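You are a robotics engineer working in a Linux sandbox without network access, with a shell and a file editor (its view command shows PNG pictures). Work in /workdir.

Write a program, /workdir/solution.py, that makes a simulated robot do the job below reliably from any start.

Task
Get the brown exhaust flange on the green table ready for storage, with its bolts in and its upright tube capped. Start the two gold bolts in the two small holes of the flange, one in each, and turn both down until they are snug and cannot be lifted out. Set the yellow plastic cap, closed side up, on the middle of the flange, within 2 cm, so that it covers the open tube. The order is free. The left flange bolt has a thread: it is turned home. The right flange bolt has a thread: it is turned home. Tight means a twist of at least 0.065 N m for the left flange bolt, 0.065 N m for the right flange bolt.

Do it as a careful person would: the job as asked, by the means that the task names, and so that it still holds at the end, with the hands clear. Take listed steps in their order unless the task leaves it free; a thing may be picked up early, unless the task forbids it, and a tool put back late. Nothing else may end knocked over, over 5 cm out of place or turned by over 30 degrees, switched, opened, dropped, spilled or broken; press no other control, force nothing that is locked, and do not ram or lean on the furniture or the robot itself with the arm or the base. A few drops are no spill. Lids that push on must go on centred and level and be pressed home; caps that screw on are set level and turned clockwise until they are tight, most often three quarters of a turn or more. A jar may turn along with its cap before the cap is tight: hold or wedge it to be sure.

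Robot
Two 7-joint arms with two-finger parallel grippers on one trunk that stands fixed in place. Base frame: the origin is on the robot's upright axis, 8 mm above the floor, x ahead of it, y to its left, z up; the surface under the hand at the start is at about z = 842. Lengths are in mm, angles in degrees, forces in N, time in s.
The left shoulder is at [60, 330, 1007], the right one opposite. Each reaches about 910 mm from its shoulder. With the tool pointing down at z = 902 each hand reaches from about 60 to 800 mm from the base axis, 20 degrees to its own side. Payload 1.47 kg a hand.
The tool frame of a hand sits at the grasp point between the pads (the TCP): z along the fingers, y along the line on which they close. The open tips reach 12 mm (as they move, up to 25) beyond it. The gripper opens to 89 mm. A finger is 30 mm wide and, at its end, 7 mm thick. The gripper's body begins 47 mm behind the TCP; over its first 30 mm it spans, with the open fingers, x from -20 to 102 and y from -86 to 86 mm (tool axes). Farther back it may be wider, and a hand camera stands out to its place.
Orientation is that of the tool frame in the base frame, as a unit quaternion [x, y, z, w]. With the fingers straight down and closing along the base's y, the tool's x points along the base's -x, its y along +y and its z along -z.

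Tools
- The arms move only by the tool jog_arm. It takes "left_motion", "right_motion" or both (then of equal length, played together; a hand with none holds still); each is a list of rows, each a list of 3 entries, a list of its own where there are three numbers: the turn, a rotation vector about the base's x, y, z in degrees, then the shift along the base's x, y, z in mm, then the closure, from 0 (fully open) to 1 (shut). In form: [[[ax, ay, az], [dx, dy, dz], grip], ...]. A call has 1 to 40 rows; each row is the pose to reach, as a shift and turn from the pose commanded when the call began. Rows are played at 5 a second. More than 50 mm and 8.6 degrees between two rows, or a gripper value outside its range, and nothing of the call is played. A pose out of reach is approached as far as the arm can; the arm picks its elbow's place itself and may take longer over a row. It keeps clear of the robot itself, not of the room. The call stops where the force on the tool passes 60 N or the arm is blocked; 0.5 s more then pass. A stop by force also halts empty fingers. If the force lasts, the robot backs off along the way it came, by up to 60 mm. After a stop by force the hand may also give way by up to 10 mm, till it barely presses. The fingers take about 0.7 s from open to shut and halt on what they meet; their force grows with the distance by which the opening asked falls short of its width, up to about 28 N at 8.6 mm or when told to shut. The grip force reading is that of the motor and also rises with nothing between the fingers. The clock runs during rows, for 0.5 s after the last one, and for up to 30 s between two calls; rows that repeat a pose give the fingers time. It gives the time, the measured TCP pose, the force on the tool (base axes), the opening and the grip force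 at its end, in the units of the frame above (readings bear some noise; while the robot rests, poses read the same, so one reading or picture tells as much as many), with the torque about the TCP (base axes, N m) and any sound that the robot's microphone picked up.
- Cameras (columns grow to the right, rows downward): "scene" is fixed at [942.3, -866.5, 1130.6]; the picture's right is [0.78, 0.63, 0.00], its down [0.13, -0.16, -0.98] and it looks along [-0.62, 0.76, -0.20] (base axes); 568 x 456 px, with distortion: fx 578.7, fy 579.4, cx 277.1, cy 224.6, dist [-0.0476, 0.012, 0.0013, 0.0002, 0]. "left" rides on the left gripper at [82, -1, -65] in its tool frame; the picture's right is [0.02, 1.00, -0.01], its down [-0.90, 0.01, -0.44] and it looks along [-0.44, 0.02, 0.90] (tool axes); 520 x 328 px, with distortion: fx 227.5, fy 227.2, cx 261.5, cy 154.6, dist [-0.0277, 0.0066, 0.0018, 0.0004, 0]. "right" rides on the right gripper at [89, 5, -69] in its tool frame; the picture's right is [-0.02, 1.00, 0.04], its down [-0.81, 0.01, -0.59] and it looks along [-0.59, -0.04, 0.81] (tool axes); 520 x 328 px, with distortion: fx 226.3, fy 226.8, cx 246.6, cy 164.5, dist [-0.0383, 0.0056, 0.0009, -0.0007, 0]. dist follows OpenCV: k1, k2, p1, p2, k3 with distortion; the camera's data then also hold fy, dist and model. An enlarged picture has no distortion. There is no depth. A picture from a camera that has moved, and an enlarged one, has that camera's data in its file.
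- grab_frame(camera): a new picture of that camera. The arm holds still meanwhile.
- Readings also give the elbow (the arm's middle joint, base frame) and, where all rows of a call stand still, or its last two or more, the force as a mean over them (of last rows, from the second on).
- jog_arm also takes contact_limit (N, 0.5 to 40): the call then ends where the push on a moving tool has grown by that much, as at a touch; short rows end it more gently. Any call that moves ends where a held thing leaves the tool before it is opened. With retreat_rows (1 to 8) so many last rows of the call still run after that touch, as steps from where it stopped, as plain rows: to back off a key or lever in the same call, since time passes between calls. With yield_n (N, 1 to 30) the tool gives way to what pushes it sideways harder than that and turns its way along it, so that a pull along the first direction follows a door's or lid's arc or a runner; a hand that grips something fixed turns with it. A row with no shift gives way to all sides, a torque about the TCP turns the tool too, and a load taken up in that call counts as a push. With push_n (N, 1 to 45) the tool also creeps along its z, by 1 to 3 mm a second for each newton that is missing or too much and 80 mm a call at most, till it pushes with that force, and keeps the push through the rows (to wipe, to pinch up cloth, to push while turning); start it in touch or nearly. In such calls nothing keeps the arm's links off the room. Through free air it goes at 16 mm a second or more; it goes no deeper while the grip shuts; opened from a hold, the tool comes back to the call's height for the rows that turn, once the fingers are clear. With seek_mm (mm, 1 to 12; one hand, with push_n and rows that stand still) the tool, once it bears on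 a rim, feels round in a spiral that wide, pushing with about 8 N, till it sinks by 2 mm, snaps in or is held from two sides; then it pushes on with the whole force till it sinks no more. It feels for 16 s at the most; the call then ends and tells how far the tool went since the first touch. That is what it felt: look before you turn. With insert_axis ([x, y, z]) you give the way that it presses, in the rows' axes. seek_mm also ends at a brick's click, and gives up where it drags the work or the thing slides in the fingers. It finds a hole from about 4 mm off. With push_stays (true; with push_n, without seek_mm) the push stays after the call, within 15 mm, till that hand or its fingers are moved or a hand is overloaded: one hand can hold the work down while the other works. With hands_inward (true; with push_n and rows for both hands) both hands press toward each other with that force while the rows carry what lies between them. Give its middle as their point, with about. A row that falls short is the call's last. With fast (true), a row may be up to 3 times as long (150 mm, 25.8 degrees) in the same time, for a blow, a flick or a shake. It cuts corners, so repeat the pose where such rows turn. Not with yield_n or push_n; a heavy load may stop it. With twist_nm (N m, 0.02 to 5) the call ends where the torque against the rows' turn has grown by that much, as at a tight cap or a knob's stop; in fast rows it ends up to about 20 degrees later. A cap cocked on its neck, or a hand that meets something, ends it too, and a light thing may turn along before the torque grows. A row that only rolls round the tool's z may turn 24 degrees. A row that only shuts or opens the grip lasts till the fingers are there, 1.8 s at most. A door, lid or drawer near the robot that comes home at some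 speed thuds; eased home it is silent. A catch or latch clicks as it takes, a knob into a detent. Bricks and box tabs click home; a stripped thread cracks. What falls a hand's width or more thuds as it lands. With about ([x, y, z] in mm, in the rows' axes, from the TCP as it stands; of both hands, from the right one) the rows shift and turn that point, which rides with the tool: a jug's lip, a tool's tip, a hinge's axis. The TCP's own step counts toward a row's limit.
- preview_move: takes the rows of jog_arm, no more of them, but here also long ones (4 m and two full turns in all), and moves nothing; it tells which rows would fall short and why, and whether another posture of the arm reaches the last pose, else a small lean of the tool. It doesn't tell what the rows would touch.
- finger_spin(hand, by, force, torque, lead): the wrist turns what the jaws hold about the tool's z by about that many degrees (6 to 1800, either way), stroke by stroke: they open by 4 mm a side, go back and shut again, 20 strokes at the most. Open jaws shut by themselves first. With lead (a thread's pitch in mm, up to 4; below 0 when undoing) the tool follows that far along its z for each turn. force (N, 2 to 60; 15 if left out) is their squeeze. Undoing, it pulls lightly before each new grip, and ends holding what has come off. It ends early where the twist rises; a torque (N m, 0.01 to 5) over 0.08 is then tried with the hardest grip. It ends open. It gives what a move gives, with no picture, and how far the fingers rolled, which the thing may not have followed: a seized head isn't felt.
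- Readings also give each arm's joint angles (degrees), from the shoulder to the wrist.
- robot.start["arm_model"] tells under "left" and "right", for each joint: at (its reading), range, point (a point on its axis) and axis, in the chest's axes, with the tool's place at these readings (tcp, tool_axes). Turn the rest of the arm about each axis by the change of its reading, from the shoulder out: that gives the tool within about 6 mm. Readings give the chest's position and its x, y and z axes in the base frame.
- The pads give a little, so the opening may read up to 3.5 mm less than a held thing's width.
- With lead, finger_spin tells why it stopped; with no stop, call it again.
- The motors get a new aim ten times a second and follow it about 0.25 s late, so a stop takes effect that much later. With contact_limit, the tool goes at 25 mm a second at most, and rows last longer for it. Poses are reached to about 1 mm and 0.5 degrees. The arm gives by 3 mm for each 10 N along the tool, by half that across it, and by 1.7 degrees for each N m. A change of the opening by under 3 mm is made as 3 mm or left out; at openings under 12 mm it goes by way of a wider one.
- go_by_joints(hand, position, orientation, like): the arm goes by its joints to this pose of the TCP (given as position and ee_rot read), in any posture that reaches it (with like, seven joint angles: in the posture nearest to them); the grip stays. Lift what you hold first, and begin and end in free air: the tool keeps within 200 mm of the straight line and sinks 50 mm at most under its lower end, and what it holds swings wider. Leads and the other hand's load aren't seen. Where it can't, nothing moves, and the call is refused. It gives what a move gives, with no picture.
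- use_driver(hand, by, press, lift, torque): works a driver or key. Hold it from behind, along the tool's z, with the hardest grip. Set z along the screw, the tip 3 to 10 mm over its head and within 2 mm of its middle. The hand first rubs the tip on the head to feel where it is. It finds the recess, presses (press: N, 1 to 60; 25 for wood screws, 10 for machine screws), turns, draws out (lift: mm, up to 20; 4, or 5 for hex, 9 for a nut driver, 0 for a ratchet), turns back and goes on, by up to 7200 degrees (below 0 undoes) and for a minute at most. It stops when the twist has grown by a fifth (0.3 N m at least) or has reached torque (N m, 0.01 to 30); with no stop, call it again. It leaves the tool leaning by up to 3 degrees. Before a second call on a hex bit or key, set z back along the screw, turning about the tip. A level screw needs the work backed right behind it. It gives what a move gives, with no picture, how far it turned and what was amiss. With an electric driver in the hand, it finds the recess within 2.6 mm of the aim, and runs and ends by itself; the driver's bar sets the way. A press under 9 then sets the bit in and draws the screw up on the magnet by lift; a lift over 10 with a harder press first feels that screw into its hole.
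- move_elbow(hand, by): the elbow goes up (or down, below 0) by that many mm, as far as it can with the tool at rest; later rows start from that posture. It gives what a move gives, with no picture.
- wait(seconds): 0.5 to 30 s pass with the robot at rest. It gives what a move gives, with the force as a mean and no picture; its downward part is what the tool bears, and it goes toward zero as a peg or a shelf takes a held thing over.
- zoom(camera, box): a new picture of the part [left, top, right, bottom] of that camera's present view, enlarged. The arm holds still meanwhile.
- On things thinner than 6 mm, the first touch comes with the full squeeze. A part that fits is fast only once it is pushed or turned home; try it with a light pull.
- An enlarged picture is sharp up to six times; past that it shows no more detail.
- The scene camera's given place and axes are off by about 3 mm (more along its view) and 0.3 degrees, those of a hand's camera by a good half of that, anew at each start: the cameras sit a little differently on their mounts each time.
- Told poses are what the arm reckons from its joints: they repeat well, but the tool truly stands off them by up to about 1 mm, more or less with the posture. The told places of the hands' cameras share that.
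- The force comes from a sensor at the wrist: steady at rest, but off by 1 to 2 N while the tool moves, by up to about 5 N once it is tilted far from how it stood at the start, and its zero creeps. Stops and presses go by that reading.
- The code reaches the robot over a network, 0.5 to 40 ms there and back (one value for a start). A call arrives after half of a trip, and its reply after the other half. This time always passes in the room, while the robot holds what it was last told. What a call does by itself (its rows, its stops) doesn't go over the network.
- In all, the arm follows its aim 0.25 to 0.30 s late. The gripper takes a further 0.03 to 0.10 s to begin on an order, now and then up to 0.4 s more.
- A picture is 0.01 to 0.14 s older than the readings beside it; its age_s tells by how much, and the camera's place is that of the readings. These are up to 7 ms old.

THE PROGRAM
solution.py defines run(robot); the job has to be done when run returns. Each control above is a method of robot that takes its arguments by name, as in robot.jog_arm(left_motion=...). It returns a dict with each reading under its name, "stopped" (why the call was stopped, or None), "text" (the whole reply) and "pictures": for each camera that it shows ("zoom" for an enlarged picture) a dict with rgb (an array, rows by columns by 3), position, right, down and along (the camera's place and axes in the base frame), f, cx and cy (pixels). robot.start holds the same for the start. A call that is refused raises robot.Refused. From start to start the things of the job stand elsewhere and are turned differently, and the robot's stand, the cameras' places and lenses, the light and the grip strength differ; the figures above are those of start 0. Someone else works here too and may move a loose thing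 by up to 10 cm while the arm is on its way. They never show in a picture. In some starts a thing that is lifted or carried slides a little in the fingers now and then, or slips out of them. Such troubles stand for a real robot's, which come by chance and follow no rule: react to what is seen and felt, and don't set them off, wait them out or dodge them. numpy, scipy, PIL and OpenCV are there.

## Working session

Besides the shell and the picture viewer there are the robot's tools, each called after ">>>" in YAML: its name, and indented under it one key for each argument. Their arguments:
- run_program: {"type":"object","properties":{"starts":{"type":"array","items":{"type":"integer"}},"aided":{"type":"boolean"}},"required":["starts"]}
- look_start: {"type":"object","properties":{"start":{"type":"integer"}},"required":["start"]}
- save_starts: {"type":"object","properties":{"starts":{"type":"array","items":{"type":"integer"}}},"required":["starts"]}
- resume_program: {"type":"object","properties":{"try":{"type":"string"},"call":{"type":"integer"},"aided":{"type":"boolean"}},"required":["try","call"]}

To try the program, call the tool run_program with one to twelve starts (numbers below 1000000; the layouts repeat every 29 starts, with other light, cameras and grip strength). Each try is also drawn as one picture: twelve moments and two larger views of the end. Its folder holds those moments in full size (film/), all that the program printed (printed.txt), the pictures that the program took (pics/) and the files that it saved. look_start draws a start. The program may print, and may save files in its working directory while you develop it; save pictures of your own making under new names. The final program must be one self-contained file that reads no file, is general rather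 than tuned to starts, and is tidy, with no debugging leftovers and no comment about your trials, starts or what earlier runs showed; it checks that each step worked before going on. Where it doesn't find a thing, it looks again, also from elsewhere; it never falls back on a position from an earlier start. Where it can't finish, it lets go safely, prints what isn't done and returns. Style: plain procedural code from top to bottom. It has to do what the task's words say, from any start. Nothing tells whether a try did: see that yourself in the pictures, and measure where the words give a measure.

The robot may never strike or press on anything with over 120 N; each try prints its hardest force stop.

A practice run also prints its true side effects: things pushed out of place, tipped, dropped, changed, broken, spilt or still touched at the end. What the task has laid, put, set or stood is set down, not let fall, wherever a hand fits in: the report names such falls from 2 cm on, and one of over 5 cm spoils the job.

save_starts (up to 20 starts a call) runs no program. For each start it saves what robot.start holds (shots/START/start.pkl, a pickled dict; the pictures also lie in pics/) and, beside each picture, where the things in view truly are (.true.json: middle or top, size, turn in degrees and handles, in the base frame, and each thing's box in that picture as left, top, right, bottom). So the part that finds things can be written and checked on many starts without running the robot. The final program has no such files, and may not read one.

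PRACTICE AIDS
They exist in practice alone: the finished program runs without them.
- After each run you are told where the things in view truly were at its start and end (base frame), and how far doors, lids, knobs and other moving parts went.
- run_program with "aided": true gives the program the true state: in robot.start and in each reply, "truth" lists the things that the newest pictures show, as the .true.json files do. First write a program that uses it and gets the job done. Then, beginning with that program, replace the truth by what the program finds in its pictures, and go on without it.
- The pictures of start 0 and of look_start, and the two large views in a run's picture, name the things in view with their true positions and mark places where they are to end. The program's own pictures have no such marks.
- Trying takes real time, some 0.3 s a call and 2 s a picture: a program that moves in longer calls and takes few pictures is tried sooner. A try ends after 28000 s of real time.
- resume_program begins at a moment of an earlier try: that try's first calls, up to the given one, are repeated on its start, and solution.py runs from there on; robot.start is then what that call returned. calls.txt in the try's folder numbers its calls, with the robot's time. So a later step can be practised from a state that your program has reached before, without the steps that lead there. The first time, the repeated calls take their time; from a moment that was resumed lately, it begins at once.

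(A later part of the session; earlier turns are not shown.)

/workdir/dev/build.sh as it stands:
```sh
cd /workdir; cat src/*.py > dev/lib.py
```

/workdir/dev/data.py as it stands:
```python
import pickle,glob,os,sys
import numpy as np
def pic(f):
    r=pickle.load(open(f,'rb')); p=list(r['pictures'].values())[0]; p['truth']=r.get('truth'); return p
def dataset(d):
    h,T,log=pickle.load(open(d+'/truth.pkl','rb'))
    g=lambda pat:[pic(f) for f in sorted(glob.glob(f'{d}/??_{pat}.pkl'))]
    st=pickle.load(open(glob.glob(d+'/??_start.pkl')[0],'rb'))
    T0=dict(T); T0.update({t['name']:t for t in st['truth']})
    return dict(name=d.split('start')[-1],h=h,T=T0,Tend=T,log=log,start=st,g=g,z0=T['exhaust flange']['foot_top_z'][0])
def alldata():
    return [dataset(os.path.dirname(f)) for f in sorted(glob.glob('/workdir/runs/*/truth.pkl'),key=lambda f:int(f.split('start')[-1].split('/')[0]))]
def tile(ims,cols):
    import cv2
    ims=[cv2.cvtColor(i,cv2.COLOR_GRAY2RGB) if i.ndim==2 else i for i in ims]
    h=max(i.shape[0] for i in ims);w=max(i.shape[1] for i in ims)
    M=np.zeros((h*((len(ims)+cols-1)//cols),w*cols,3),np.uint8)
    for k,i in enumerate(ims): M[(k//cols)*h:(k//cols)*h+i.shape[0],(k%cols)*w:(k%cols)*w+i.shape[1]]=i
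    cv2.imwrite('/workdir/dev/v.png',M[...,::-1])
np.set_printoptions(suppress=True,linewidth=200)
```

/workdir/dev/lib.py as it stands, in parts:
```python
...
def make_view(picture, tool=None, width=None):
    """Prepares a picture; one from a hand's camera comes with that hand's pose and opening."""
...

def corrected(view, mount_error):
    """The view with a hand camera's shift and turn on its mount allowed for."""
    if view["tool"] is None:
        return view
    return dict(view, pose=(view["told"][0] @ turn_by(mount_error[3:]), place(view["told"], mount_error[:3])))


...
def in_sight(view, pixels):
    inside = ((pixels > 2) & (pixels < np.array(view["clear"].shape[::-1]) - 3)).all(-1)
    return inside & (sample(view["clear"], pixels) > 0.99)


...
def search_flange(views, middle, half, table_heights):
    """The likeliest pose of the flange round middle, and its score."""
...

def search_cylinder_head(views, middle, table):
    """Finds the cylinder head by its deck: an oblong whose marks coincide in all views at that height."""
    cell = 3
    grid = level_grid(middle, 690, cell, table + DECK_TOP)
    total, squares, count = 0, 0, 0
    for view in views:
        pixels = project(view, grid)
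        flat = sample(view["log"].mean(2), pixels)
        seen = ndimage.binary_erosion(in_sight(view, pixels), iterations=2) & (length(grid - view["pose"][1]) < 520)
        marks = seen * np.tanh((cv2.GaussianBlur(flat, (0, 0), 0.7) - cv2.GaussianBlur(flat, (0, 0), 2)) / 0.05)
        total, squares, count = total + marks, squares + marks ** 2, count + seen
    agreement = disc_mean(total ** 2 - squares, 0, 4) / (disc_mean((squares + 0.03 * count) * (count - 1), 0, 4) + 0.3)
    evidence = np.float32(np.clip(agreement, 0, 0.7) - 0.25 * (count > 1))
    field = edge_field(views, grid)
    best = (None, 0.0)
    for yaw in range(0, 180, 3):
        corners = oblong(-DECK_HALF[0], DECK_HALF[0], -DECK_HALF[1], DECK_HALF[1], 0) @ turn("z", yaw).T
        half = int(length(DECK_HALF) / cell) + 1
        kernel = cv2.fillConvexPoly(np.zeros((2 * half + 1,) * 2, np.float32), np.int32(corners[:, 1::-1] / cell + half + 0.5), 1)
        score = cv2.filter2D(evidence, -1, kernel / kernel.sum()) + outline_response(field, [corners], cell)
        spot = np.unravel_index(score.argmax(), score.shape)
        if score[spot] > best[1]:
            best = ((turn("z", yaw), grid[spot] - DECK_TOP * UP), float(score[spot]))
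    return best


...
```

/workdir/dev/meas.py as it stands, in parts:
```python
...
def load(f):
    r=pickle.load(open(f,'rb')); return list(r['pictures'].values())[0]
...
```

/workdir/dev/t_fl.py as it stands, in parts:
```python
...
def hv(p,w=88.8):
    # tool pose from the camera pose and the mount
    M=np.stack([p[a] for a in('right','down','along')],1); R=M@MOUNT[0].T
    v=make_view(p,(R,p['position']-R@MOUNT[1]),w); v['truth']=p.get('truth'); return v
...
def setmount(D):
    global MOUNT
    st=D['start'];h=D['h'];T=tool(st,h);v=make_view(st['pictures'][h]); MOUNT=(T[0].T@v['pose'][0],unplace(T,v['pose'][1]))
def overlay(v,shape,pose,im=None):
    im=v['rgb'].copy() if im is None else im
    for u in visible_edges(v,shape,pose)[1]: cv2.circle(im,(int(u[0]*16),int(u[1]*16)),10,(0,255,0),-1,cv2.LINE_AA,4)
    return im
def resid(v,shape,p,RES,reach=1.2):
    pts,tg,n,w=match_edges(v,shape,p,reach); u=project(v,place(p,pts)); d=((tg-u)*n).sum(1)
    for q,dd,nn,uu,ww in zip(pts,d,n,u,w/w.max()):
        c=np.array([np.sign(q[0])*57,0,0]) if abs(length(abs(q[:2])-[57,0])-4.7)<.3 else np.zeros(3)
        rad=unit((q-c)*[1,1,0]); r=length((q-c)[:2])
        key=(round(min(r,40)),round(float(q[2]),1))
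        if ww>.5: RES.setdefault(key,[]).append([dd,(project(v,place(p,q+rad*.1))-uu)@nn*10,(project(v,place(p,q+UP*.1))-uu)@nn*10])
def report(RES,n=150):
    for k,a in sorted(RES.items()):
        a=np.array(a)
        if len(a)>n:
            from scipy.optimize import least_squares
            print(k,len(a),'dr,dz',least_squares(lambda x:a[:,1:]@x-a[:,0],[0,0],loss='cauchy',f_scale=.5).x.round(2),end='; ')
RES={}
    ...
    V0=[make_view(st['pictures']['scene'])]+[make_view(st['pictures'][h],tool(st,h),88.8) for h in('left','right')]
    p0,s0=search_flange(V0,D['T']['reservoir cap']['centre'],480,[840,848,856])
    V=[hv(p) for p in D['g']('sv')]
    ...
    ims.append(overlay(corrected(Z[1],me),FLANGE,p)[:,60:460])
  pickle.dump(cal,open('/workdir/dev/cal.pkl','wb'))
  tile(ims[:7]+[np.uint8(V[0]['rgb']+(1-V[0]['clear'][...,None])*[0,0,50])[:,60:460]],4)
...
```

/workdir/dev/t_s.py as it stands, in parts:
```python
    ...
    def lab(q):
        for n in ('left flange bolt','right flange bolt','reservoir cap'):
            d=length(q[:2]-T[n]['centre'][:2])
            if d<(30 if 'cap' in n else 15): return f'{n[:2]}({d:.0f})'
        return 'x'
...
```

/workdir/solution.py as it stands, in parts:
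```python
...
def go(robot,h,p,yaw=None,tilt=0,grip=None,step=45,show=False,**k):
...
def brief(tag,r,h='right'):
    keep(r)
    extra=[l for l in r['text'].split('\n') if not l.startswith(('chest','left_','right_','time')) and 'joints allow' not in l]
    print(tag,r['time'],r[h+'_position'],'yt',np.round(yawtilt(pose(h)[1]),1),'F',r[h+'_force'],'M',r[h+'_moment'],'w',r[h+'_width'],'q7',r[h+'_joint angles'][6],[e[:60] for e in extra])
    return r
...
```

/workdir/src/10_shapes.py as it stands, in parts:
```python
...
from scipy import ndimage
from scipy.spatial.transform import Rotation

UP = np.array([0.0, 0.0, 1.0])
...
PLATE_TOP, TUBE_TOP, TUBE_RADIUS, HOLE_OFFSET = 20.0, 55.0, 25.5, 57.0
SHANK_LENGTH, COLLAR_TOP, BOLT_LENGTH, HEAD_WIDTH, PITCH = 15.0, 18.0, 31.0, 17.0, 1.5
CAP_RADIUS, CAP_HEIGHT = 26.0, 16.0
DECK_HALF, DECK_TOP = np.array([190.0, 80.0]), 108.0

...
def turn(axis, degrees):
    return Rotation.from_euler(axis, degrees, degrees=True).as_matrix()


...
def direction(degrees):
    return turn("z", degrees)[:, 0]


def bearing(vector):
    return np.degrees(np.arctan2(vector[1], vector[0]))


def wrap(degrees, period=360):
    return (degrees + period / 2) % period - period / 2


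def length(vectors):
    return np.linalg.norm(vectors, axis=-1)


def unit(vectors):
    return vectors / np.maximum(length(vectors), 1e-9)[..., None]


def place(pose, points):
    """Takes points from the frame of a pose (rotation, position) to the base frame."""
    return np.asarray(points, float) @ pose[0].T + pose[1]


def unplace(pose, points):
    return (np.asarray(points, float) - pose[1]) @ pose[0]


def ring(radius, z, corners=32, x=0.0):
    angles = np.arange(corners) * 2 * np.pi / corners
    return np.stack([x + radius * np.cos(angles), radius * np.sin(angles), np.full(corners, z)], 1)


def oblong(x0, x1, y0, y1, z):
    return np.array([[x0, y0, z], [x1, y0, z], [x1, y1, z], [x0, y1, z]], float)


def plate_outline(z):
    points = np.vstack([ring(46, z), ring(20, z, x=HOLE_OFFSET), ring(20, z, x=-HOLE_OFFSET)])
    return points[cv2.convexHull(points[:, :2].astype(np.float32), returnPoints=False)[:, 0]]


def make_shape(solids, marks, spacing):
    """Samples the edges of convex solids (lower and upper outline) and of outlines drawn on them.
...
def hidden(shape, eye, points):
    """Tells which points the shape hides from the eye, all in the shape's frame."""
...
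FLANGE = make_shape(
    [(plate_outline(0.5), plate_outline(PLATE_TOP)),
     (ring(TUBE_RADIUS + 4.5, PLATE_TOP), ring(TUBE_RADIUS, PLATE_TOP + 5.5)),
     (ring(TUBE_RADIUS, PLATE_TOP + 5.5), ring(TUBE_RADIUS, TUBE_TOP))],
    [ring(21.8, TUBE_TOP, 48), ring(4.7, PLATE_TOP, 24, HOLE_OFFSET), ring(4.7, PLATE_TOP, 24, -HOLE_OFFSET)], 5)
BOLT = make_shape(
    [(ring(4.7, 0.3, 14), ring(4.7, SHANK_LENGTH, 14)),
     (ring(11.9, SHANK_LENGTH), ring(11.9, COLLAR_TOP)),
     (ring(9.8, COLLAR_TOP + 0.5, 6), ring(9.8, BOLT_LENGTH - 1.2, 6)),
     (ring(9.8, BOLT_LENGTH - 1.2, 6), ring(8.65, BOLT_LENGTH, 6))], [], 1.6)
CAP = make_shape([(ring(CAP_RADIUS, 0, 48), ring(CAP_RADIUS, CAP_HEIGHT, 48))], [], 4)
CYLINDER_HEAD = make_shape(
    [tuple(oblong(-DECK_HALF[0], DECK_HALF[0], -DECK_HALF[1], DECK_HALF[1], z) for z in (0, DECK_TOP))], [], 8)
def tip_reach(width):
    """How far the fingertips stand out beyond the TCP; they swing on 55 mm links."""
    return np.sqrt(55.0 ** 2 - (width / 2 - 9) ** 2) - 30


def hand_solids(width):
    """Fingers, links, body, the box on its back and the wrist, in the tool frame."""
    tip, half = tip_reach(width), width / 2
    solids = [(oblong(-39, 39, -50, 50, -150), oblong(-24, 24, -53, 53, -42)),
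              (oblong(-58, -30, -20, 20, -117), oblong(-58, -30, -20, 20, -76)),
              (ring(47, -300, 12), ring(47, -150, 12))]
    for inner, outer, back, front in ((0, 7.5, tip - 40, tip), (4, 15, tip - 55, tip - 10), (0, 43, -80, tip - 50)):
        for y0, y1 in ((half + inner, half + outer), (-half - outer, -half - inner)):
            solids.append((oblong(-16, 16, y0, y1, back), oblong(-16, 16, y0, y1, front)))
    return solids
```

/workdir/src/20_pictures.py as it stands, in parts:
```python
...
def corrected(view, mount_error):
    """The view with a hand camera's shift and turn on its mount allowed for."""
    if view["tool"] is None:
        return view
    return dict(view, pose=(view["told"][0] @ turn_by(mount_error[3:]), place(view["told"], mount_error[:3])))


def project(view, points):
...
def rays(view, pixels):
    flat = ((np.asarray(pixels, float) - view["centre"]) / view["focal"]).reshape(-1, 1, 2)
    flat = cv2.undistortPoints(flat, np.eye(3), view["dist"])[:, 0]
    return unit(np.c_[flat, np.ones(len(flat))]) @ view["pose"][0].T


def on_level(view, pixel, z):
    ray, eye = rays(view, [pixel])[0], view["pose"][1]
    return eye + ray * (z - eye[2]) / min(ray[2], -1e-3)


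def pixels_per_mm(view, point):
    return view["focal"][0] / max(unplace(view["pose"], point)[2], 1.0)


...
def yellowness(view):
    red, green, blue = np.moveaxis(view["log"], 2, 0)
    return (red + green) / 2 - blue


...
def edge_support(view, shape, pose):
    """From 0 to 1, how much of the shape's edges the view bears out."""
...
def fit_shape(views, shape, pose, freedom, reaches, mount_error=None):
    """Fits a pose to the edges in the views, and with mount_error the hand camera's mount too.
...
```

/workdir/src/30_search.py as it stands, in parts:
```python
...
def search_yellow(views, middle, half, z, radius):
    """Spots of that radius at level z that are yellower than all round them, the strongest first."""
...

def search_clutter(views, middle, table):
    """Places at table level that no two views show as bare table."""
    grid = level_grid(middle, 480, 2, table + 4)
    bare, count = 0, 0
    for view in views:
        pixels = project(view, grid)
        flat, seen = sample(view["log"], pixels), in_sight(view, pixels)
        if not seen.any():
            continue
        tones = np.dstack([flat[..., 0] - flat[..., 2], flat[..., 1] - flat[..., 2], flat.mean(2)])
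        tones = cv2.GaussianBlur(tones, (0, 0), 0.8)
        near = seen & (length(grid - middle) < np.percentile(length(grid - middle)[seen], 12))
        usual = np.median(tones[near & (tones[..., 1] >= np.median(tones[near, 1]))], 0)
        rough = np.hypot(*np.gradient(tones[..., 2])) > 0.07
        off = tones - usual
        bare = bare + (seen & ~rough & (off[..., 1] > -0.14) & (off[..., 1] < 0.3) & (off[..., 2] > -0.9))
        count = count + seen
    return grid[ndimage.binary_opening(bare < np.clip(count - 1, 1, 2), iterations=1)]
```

View /workdir/dev/v.png

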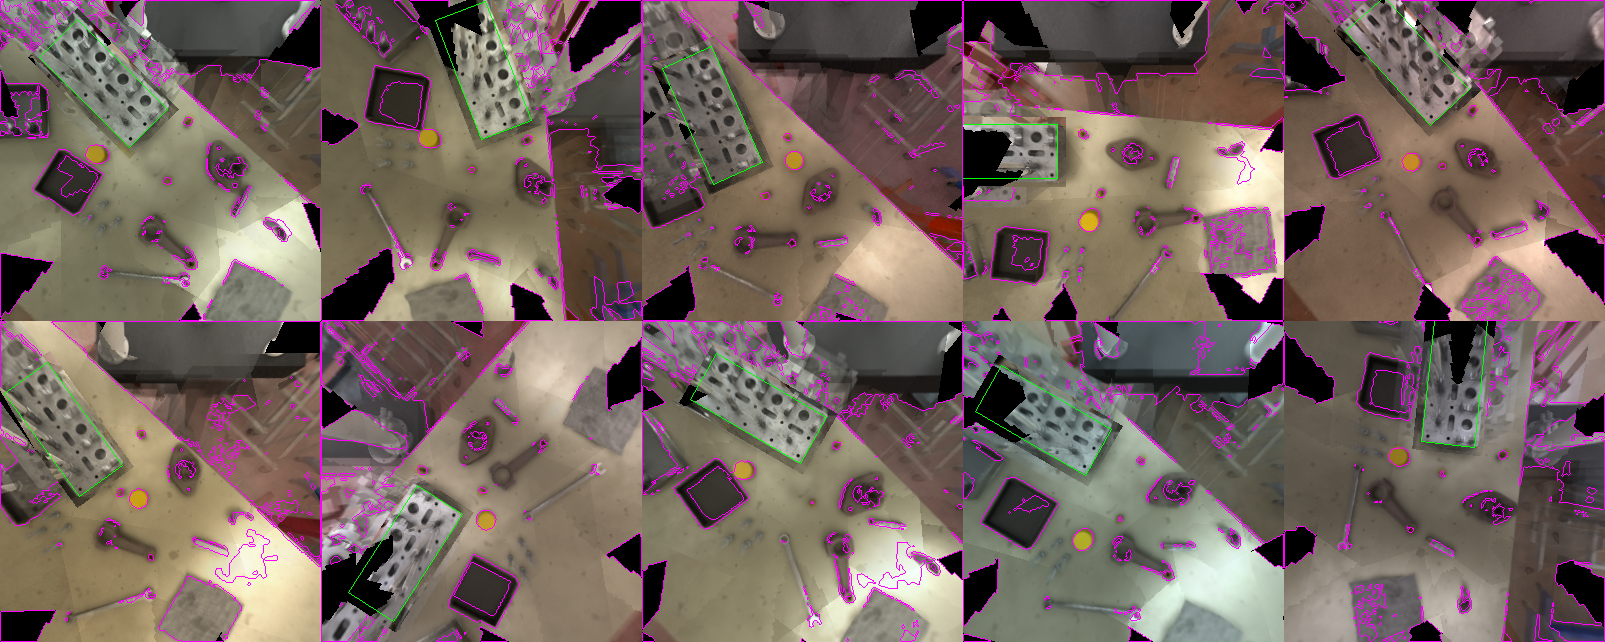

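```bash
cd /workdir && sed -i 's/np.array(\[190.0, 80.0\]), 108.0/np.array([200.0, 85.0]), 109.0/' src/10_shapes.py && python3 - <<'E'
s=open('src/30_search.py').read()
s=s[:s.index("def search_clutter")]+'''def silhouette(view, shape, pose):
    mask = np.zeros(view["clear"].shape, np.uint8)
    for corners in shape["solids"]:
        cv2.fillConvexPoly(mask, cv2.convexHull(np.int32(project(view, place(pose, corners)) * 8)), 1, shift=3)
    return mask > 0


def search_clutter(view, shape, pose, table):
    """Where the sharp edges of things other than the given one fall on the table."""
    scale = pixels_per_mm(view, pose[1])
    sharp = np.hypot(*(length(slope) for slope in np.gradient(view["log"], axis=(0, 1)))) > 0.11
    sharp &= (view["clear"] > 0) & (ndimage.distance_transform_edt(~silhouette(view, shape, pose)) > 2 * scale + 3)
    labels, _ = ndimage.label(ndimage.binary_dilation(sharp, iterations=2))
    long = [False] + [max(side.stop - side.start for side in box) > 7 * scale + 6 for box in ndimage.find_objects(labels)]
    pixels = np.argwhere(sharp & np.array(long)[labels])[:, ::-1]
    return on_level(view, pixels, table) if len(pixels) else np.zeros((0, 3))


def yellow_patch(view, spot, radius):
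    """The pixels of the yellow or golden thing of about that radius at the spot."""
    yellow = yellowness(view)
    apart = length(np.moveaxis(np.indices(yellow.shape)[::-1], 0, 2) - project(view, spot)) / pixels_per_mm(view, spot)
    core, beside = apart < 0.7 * radius, (abs(apart - radius - 16) < 4) & (view["clear"] > 0)
    if not core.any() or not beside.any():
        return np.zeros(yellow.shape, bool)
    level = 0.4 * np.median(yellow[core]) + 0.6 * np.percentile(yellow[beside], 65)
    labels, _ = ndimage.label(ndimage.binary_opening((yellow > level) & (apart < radius + 16)))
    return ndimage.binary_fill_holes(labels == 1 + np.bincount(labels[core], minlength=2)[1:].argmax())


def overlap(view, shape, pose, patch):
    drawn, clear = silhouette(view, shape, pose), view["clear"] > 0
    return (drawn & patch & clear).sum() / max(((drawn | patch) & clear).sum(), 1)


def match_patch(view, shape, poses, patch, freedom):
    """Slides each pose onto the patch, fits the likeliest to the edges and gives the best with its score."""
    if patch.sum() < 30:
        return None, 0.0
    middle, slid = np.argwhere(patch).mean(0)[::-1], []
    for rotation, position in poses:
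        drawn = np.argwhere(silhouette(view, shape, (rotation, position)))
        if len(drawn):
            level = place((rotation, position), shape["points"].mean(0))[2]
            here, there = on_level(view, [drawn.mean(0)[::-1], middle], level)
            slid.append((rotation, position + there - here))
    slid.sort(key=lambda pose: -overlap(view, shape, pose, patch))
    fits = [fit_shape([view], shape, pose, freedom, [2, 1.5, 1, 0.6, 0.3, 0.2]) for pose in slid[:6]]
    scores = [(overlap(view, shape, pose, patch) + edge_support(view, shape, pose)) / 2 for pose in fits]
    return max(zip(fits, scores), key=lambda fit: fit[1], default=(None, 0.0))


def match_bolt(view, spot, floor):
    """A bolt near the spot, standing on its shank or its head or lying on its side."""
    foot = np.r_[spot[:2], floor]
    poses = [(turn("z", yaw), foot) for yaw in range(0, 60, 15)]
    poses += [(turn("z", yaw) @ turn("y", 180), foot + BOLT_LENGTH * UP) for yaw in range(0, 60, 30)]
    for yaw in range(0, 360, 15):
        rotation = turn("z", yaw) @ turn("y", 100)
        poses.append((rotation, foot + 12 * UP - 16.5 * rotation[:, 2]))
    return match_patch(view, BOLT, poses, yellow_patch(view, spot, 10), [3, 3, 0, 0, 0, 15, 0])


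def match_cap(view, spot, floor):
    pose = (np.eye(3), np.r_[spot[:2], floor])
    return match_patch(view, CAP, [pose], yellow_patch(view, spot, CAP_RADIUS), [3, 3, 0, 0, 0, 0, 0.02])


'''
open('src/30_search.py','w').write(s)
s=open('src/20_pictures.py').read()
s=s.replace('''def on_level(view, pixel, z):
    ray, eye = rays(view, [pixel])[0], view["pose"][1]
    return eye + ray * (z - eye[2]) / min(ray[2], -1e-3)''','''def on_level(view, pixels, z):
    lines, eye = rays(view, pixels), view["pose"][1]
    return eye + lines * (z - eye[2]) / np.minimum(lines[:, 2:], -1e-3)''')
open('src/20_pictures.py','w').write(s)
E
sh dev/build.sh; python3 dev/t_fl.py | tail -1; echo; cat > dev/t_b.py <<'E'
from t_fl import *
import t_fl
cal=pickle.load(open('/workdir/dev/cal.pkl','rb')); ims=[]; ims2=[]
for D in alldata():
    setmount(D); p,me=cal[D['name']]; z0=p[1][2]; T=D['T']; t=time.time(); print(D['name'],end=' ')
    V=[corrected(t_fl.hv(q),me) for q in D['g']('sv')]; c=V[0]['tool'][1]*[1,1,0]+z0*UP
    q=search_yellow(V,c,400,z0+22,10)[0][0]; print(min(T.values(),key=lambda t:length(q[:2]-t['centre'][:2]))['name'][:7],end=' ')
    for n in ('left flange bolt','right flange bolt','reservoir cap'):
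      for lv in('hi','lo'):
        for pc in D['g'](n[:2]+lv+'_B'):
            cap='cap' in n
            v=corrected(t_fl.hv(pc,71 if cap else 44.8),me); tt=[x for x in pc['truth'] if x['name']==n]; tt=tt[0] if tt else T[n]
            sp=search_yellow([v],np.array(T[n]['centre']),60,z0+(14 if cap else 20),26 if cap else 10)
            if not sp: print('NONE',end=' '); continue
            b,s=(match_cap if cap else match_bolt)(v,sp[0][0],z0)
            print(f"|{n[:2]}{lv} {s:.2f}",(b[1]-tt['centre'])[:2].round(1),f"{length(b[0][0]):.3f}" if cap else f"{wrap(bearing(b[0][:,0])-tt['yaw'],60):.0f} {b[0][2,2]:.0f}",end='')
            if not cap: resid(v,BOLT,b,RES,.6)
            im=overlay(v,CAP if cap else BOLT,b)
            if cap and lv=='hi':
                u=np.int32(project(v,search_clutter(v,CAP,b,z0))+.5); im[u[:,1],u[:,0]]=(255,0,255); ims2.append(cv2.resize(im,(312,196),interpolation=cv2.INTER_AREA))
            if n[:2]+lv=='lelo': ims.append(im[65:261,104:416])
    print(' ',round(time.time()-t))
report(RES,100)
tile(ims+ims2,5)
E
python3 dev/t_b.py
```

```text
(5, 20.0) 1910 dr,dz [0.09 0.25]; (22, 55.0) 1876 dr,dz [-0.02  0.  ]; (25, 25.5) 514 dr,dz [0.17 0.24]; (25, 55.0) 1086 dr,dz [ 0.06 -0.04]; (30, 20.0) 738 dr,dz [-0.15  0.06]; (40, 0.5) 929 dr,dz [0.04 0.5 ]; (40, 20.0) 2756 dr,dz [0.03 0.04]; 
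1 connect |lehi 0.94 [-0.4 -0.3] -1 1|lelo 0.94 [-0.5 -0.1] -0 1|rihi 0.95 [-0.5 -0.7] -0 1|rilo 0.94 [-0.8 -0.6] -0 1|rehi 0.96 [-1.   0.4] 1.021|relo 0.97 [-0.6  0.4] 1.027  1
4 connect |lehi 0.93 [-0.4 -0.2] 0 1|lelo 0.91 [-0.7  0.2] 0 1|rihi 0.92 [-0.8 -1.2] 0 1|rilo 0.93 [-0.9 -0.2] 0 1|rehi 0.91 [-0.  -0.6] 1.037|relo 0.91 [ 0.2 -0.4] 1.038  1
5 connect |lehi 0.88 [ 0.9 -0.1] 0 1|lelo 0.88 [0.1 0.4] -0 1|rihi 0.90 [-0.1 -0.8] -0 1|rilo 0.91 [0.2 0.1] 0 1|rehi 0.89 [0.3 0.4] 1.018|relo 0.91 [ 0.6 -8.2] 1.017  1
7 connect |lehi 0.94 [-0.4 -0.9] -0 1|lelo 0.93 [-0.1 -1.6] 0 1|rihi 0.95 [-0.6 -1.7] -0 1|rilo 0.94 [-1.7 -2.7] 0 1|rehi 0.90 [-0.7 -2. ] 1.033  1
12 connect |lehi 0.92 [ 0.1 -1. ] -0 1|lelo 0.93 [-0.1 -0.7] -0 1|rihi 0.94 [-0.4 -1.5] -0 1|rilo 0.95 [-0.8 -0.5] -1 1|rehi 0.93 [-0.9 -1.9] 1.033|relo 0.94 [-0.4 -1.4] 1.035  1
13 connect |lehi 0.89 [-0.5 -1.1] -0 1|lelo 0.91 [-0.5 -1. ] -0 1|rihi 0.46 [10.8 24.4] -25 -0|rilo 0.55 [15.1 28.4] -14 -0|rehi 0.93 [-0.6 -0. ] 1.027|relo 0.95 [-0.5  0. ] 1.023  1
21 connect |lehi 0.93 [1.1 0.1] 0 1|lelo 0.93 [-0.1 -0.4] 0 1|rihi 0.94 [ 0.4 -0.7] 0 1|rilo 0.93 [-0.2 -0.9] 0 1|rehi 0.92 [0.5 0.2] 1.030|relo 0.93 [ 0.  -0.2] 1.026  1
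23 connect |lehi 0.92 [ 0.9 -0.7] -1 1|lelo 0.90 [0.8 0.1] -0 1|rihi 0.92 [-0.1 -0.9] -0 1|rilo 0.94 [0.5 0.2] -0 1|rehi 0.91 [ 0.4 -1.3] 1.033|relo 0.92 [-10.2 -12.3] 1.024  1
24 feeler  |lehi 0.90 [ 0.6 -0.1] 0 1|lelo 0.92 [0.3 0.2] 1 1|rihi 0.89 [1.  0.2] 0 1|rilo 0.91 [1.  0.7] 1 1|rehi 0.41 [-8.9  1.6] 1.007  1
25 connect |lehi 0.91 [ 0.2 -1.1] -0 1|lelo 0.90 [-0.2 -0.4] -0 1|rihi 0.93 [-0.3 -0.9] -0 1|rilo 0.92 [-0.8 -0. ] 0 1|rehi 0.93 [-0.1 -0.3] 1.036|relo 0.94 [0.4 0.2] 1.036  1
(7, 31.0) 221 dr,dz [ 0.03 -0.03]; (8, 31.0) 884 dr,dz [ 0.04 -0.02]; (9, 18.5) 558 dr,dz [-0.02  0.5 ]; (9, 29.8) 1312 dr,dz [ 0.04 -0.08]; (9, 30.4) 200 dr,dz [-19.11  20.05]; (10, 19.3) 132 dr,dz [0.05 1.  ]; (10, 20.9) 137 dr,dz [0.03 1.  ]; (10, 22.5) 142 dr,dz [0.02 1.  ]; (10, 24.1) 147 dr,dz [ 0.02 -1.  ]; (10, 25.8) 145 dr,dz [0.03 1.  ]; (10, 27.4) 146 dr,dz [ 0. -1.]; (10, 29.0) 166 dr,dz [ 0.05 -1.  ]; (12, 15.0) 605 dr,dz [-0.1  -0.01]; (12, 18.0) 834 dr,dz [-0.08 -0.06]; 
```

View /workdir/dev/v.png

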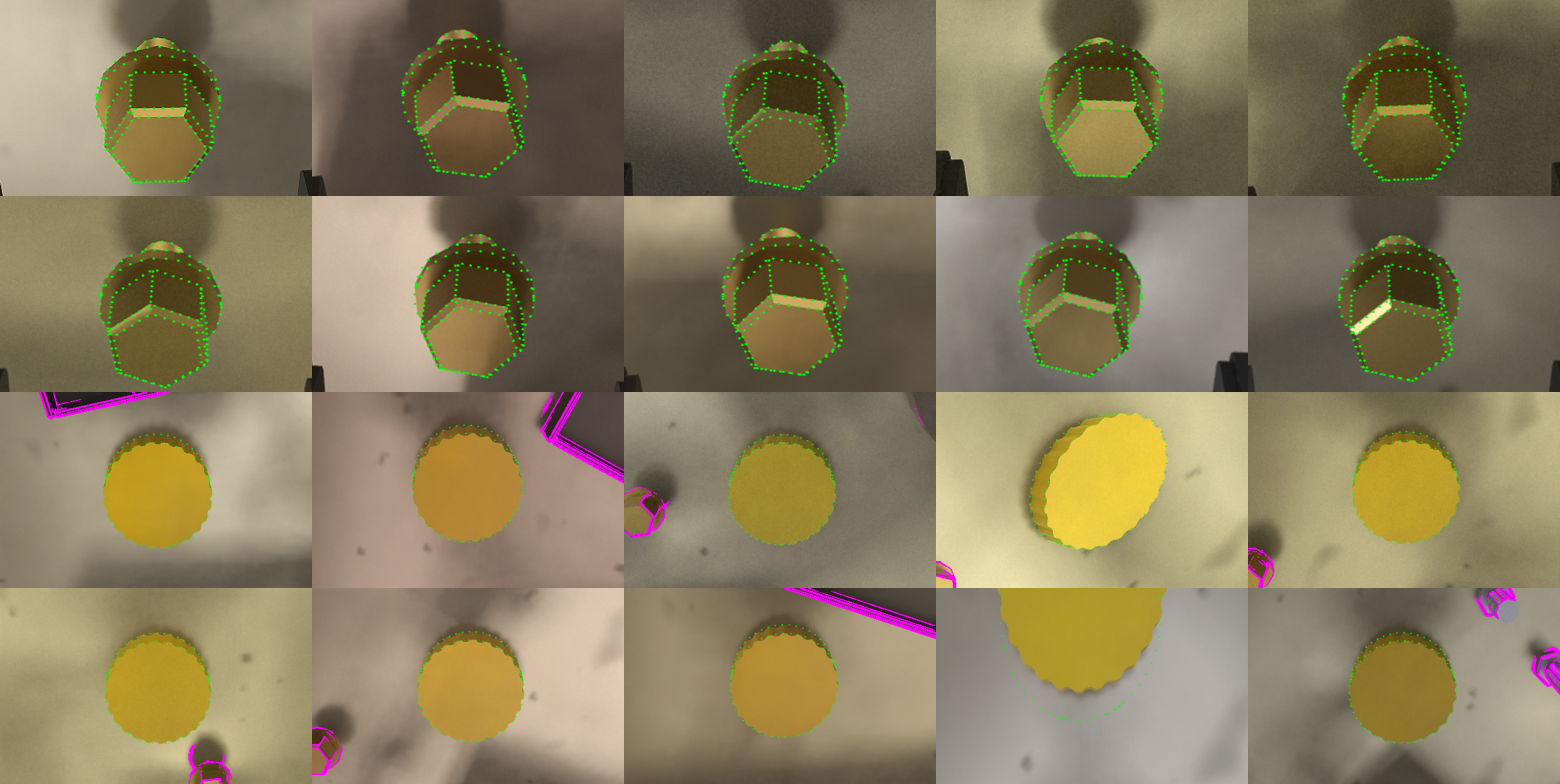

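```bash
cd /workdir && python3 - <<'E'
s=open('src/10_shapes.py').read()
s=s.replace("CAP_RADIUS, CAP_HEIGHT = 26.0, 16.0","CAP_RADIUS, CAP_HEIGHT = 26.6, 16.0").replace("COLLAR_TOP + 0.5, 6","COLLAR_TOP + 1, 6").replace("ring(11.9,","ring(COLLAR_RADIUS,")
s=s.replace("SHANK_LENGTH, COLLAR_TOP, BOLT_LENGTH, HEAD_WIDTH, PITCH = 15.0, 18.0, 31.0, 17.0, 1.5","SHANK_LENGTH, COLLAR_TOP, BOLT_LENGTH = 15.0, 18.0, 31.0\nCOLLAR_RADIUS, HEAD_WIDTH, PITCH = 11.8, 17.0, 1.5")
s=s.replace("from scipy.spatial.transform","from scipy.spatial import cKDTree\nfrom scipy.spatial.transform")
s=s.replace('''    for inner, outer, back, front in ((0, 7.5, tip - 40, tip), (4, 15, tip - 55, tip - 10), (0, 43, -80, tip - 50)):
        for y0, y1 in ((half + inner, half + outer), (-half - outer, -half - inner)):
            solids.append((oblong(-16, 16, y0, y1, back), oblong(-16, 16, y0, y1, front)))''','''    for x, thick, back, front in ((15.5, 7, tip - 40, tip), (11, 12.5, tip - 55, tip - 7), (16, 43, -80, tip - 48)):
        for y0, y1 in ((half, half + thick), (-half - thick, -half)):
            solids.append((oblong(-x, x, y0, y1, back), oblong(-x, x, y0, y1, front)))''')
s=s.replace('''109.0

''','''109.0
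LOW_THINGS = 37.0       # other small things on the table are no taller than this
NOMINAL_TABLE = 847.0   # only where the search for the table's height begins

SHOULDER = {"left": np.array([60.0, 330.0, 1007.0]), "right": np.array([60.0, -330.0, 1007.0])}
UPPER_ARM, FOREARM, WRIST_OFFSET, WRIST_TO_TCP = 298.0, 351.0, 76.0, 247.0
FULL_WIDTH, PAD_HALF = 88.8, 15.0
HIGH = 210.0            # with the TCP this far above the table the hand clears everything on it
SNUG = 0.11             # N m, with a margin over what the task calls tight

''',1)
open('src/10_shapes.py','w').write(s)
E
cat > src/40_motion.py <<'E'
# ---------------------------------------------------------------- planning
# A stance is [x, y, z, yaw, lean]: the TCP, the way the hand's camera faces, and the
# hand's lean about its closing line, which stays level. A lean over 0 raises the camera.

def stance_pose(stance):
    return turn("ZY", [stance[3], stance[4] + 180]), np.array(stance[:3], float)


def shifted(stance, shift):
    return np.r_[stance[:3] + shift, stance[3:]]


def tool_pose(job):
    reading, hand = job["reading"], job["hand"]
    return Rotation.from_quat(reading[hand + "_ee_rot"]).as_matrix(), np.array(reading[hand + "_position"], float)


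def present_stance(job):
    rotation, position = tool_pose(job)
    yaw = bearing(rotation[:, 1]) - 90
    return np.r_[position, yaw, np.degrees(np.arctan2(-rotation[:, 2] @ direction(yaw), -rotation[2, 2]))]


def heading(job, point):
    return bearing(point[:3] - SHOULDER[job["hand"]])


def wrist_turn(job, stance):
    """The yaw counted from the arm's heading. The last joint's stops lie near 0 and 360."""
    return (stance[3] - heading(job, stance)) % 360


def wrist_point(job, stance):
    axis = stance_pose(stance)[0][:, 2]
    outward = stance[:3] - WRIST_TO_TCP * axis - SHOULDER[job["hand"]]
    return SHOULDER[job["hand"]] + outward - WRIST_OFFSET * unit(outward - (outward @ axis) * axis)


def spare_reach(job, stance):
    return UPPER_ARM + FOREARM - length(wrist_point(job, stance) - SHOULDER[job["hand"]])


def within_reach(job, stance, spare):
    """The stance, drawn toward the shoulder till that much reach is to spare."""
    for _ in range(4):
        stance = shifted(stance, -max(spare - spare_reach(job, stance), 0) * direction(heading(job, stance)))
    return stance


def arm_underside(job, stance):
    shoulder, wrist = SHOULDER[job["hand"]], wrist_point(job, stance)
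    span, line = length(wrist - shoulder), unit(wrist - shoulder)
    side = unit(np.cross(UP, line))
    along = (span ** 2 + UPPER_ARM ** 2 - FOREARM ** 2) / (2 * span)
    elbow = shoulder + along * line + np.sqrt(max(UPPER_ARM ** 2 - along ** 2, 0)) * np.cross(line, side)
    bones = np.vstack([np.linspace(shoulder, elbow, 6), np.linspace(elbow, wrist, 8)])
    return np.vstack([bones - 60 * UP, bones - 45 * UP + 60 * side, bones - 45 * UP - 60 * side])


def hand_points(job, width):
    """Points on the hand, its camera and what it holds, in the tool frame."""
    x, y, z = job["mount"][1]
    camera = tuple(oblong(x - 14, x + 26, y - 20, y + 20, level) for level in (z - 30, z + 12))
    points = make_shape(hand_solids(width) + [camera], [], 12)["points"]
    if job["load"]:
        points = np.vstack([points, place(job["load"]["in_hand"], job["load"]["kind"]["shape"]["points"][::4])])
    return points


def gap_to_block(points, pose, half, top, rounding=0.0):
    """Distance from an upright block with rounded corners; below 0 inside it."""
    local = unplace(pose, points)
    beyond = abs(local[..., :2]) - half
    return gap_from(length(np.maximum(beyond, 0)) + np.minimum(beyond.max(-1), 0) - rounding, local[..., 2] - top)


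def gap_from(beside, above):
    return np.hypot(np.maximum(beside, 0), np.maximum(above, 0)) + np.minimum(np.maximum(beside, above), 0)


def room(job, stances, width, clutter=(), at_flange=False):
    """The hand's and arm's least distance from other things in each stance.

    Distances from low things, whose places are known better, count double.
    """
    hand = hand_points(job, width)
    points = np.array([np.vstack([place(stance_pose(stance), hand), arm_underside(job, stance)]) for stance in stances])
    height = points[..., 2] - job["table"]
    gaps = [2 * height[:, :len(hand)][:, hand[:, 2] < -20]]
    if job["cylinder_head"] is not None:
        for half, top in ((DECK_HALF + 12, 95), (DECK_HALF, DECK_TOP), (DECK_HALF - 12, 126), ([152, 54], 178)):
            gaps.append(gap_to_block(points, job["cylinder_head"], half, top))
    if job["flange"] is not None and not at_flange:
        blocks = (([HOLE_OFFSET, 0], LOW_THINGS, 20), ([20, 0], PLATE_TOP, 42), ([0, 0], TUBE_TOP, CAP_RADIUS))
        gaps += [2 * gap_to_block(points, job["flange"], *block) for block in blocks]
    if len(clutter):
        low, beside = height < LOW_THINGS + 15, np.full(height.shape, 50.0)
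        beside[low] = cKDTree(clutter[:, :2]).query(points[low][:, :2])[0] - 3
        gaps.append(2 * gap_from(beside, height - LOW_THINGS))
    return np.min([gap.min(1) for gap in gaps], 0)


def between(job, start, end, step):
    """Stances from start to end, turning the way that the wrist allows."""
    start, end = (np.r_[stance[:3], heading(job, stance) + wrist_turn(job, stance), stance[4]] for stance in (start, end))
    count = int(np.ceil(max(length((end - start)[:3]) / step, length((end - start)[3:]) / 8, 1)))
    return list(np.linspace(start, end, count + 1)[1:])


def plan_path(job, goal):
    """The lowest, then the most direct way to the goal that keeps clear of things."""
    start = present_stance(job)
    width = max(job["asked_width"], reading_of(job, "width"))
    needed = min(15, room(job, [start, goal], width).min() - 2)
    spare = min(12, spare_reach(job, start), spare_reach(job, goal))
    aside = unit(np.cross(UP, goal[:3] - start[:3]))
    lowest, best = max(start[2], goal[2]), (None, -np.inf)
    for z in np.arange(lowest, max(lowest + 1, job["table"] + HIGH + 45), 30):
        leave, arrive = (within_reach(job, np.r_[end[:2], z, end[3:]], spare) for end in (start, goal))
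        for detour, share in ((0, None), (0, 0), (0, 1), (70, 0.5), (-70, 0.5)):
            corners = [start, leave, arrive, goal]
            if share is not None:
                turning = leave[:3] + share * (arrive - leave)[:3] + detour * aside
                turns = [(heading(job, turning) + wrist_turn(job, end), end[4]) for end in (start, goal)]
                corners[2:2] = [within_reach(job, np.r_[turning, angles], spare) for angles in turns]
            legs = [(a, b) for a, b in zip(corners, corners[1:]) if length(np.r_[(b - a)[:3], wrap((b - a)[3:])]) > 0.5]
            least = room(job, [start] + [stance for leg in legs for stance in between(job, *leg, 20)], width).min()
            if least > best[1]:
                best = ([stance for leg in legs for stance in between(job, *leg, 25 if job["load"] else 40)], least)
            if least >= needed:
                return best[0]
    if best[1] < min(needed, 3):
        raise RuntimeError("there is no clear way for the hand")
    return best[0]


# ---------------------------------------------------------------- moving

def reading_of(job, name):
    return job["reading"][f"{job['hand']}_{name}"]


def jog(job, steps, **options):
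    """Plays (turn, shift) steps with the opening last asked for, and tells whether they were cut short."""
    closure = float(np.clip(1 - job["asked_width"] / FULL_WIDTH, 0, 1))
    rows = [[[float(a) for a in spin], [float(d) for d in shift], closure] for spin, shift in steps]
    job["reading"] = job["robot"].jog_arm(**{job["hand"] + "_motion": rows}, **options)
    if job["load"] and reading_of(job, "width") < job["load"]["width"] - 3:
        job["last_seen"], name, job["load"] = tool_pose(job)[1], job["load"]["kind"]["name"], None
        raise RuntimeError(f"the {name} slipped out of the fingers")
    return bool(job["reading"]["stopped"])


def follow(job, stances, **options):
    for first in range(0, len(stances), 40):
        rotation, position = tool_pose(job)
        poses = [stance_pose(stance) for stance in stances[first:first + 40]]
        steps = [(Rotation.from_matrix(r @ rotation.T).as_rotvec(degrees=True), p - position) for r, p in poses]
        if jog(job, steps, **options):
            return True
    return False


def set_opening(job, width):
    job["asked_width"] = width
    jog(job, [(0 * UP, 0 * UP)])


def slide(job, goal, step=10, **options):
    return follow(job, between(job, present_stance(job), goal, step), **options)


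def trim(job, goal):
    """Takes out what is left between the hand and the goal."""
    for _ in range(3):
        if length(goal[:2] - tool_pose(job)[1][:2]) > 0.45:
            slide(job, goal)


def travel(job, goal):
    stopped = follow(job, plan_path(job, goal))
    miss = present_stance(job) - goal
    if stopped or length(miss[:3]) > 6 or abs(wrap(miss[3:])).max() > 4:
        raise RuntimeError(f"the hand fell short of its goal ({job['reading']['stopped'] or 'out of reach'})")


def rise(job, height):
    """Straight up, till the TCP is that far above the table."""
    stance = present_stance(job)
    if stance[2] < job["table"] + height - 1:
        goal = np.r_[stance[:2], job["table"] + height, stance[3:]]
        follow(job, [within_reach(job, step, 1) for step in between(job, stance, goal, 15)])


def pause(job, seconds):
    job["reading"] = job["robot"].wait(seconds=seconds)


def park_other_arm(job, work):
    """Swings the idle arm round its shoulder till it is out of the way."""
    other = dict(job, hand="left" if job["hand"] == "right" else "right")
    start, shoulder = present_stance(other), SHOULDER[other["hand"]]
    outward = np.sign(shoulder[1])
    swing = 0
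    goal = np.r_[start[:2], max(start[2], job["table"] + HIGH + 60), start[3:]]
    while length((goal[:3] - work)[:2]) < 600 and outward * heading(other, goal) < 10:
        swing += 5 * outward
        goal = np.r_[(shoulder + 310 * direction(heading(other, start) + swing))[:2], goal[2], start[3] + swing, start[4]]
    if swing:
        follow(other, between(other, start, goal, 40))
        job["reading"] = other["reading"]


E
cat > src/50_looking.py <<'E'
# ---------------------------------------------------------------- looking

# The loose parts: the height of the middle, the radius that looks yellow, and the radius of the rim there.
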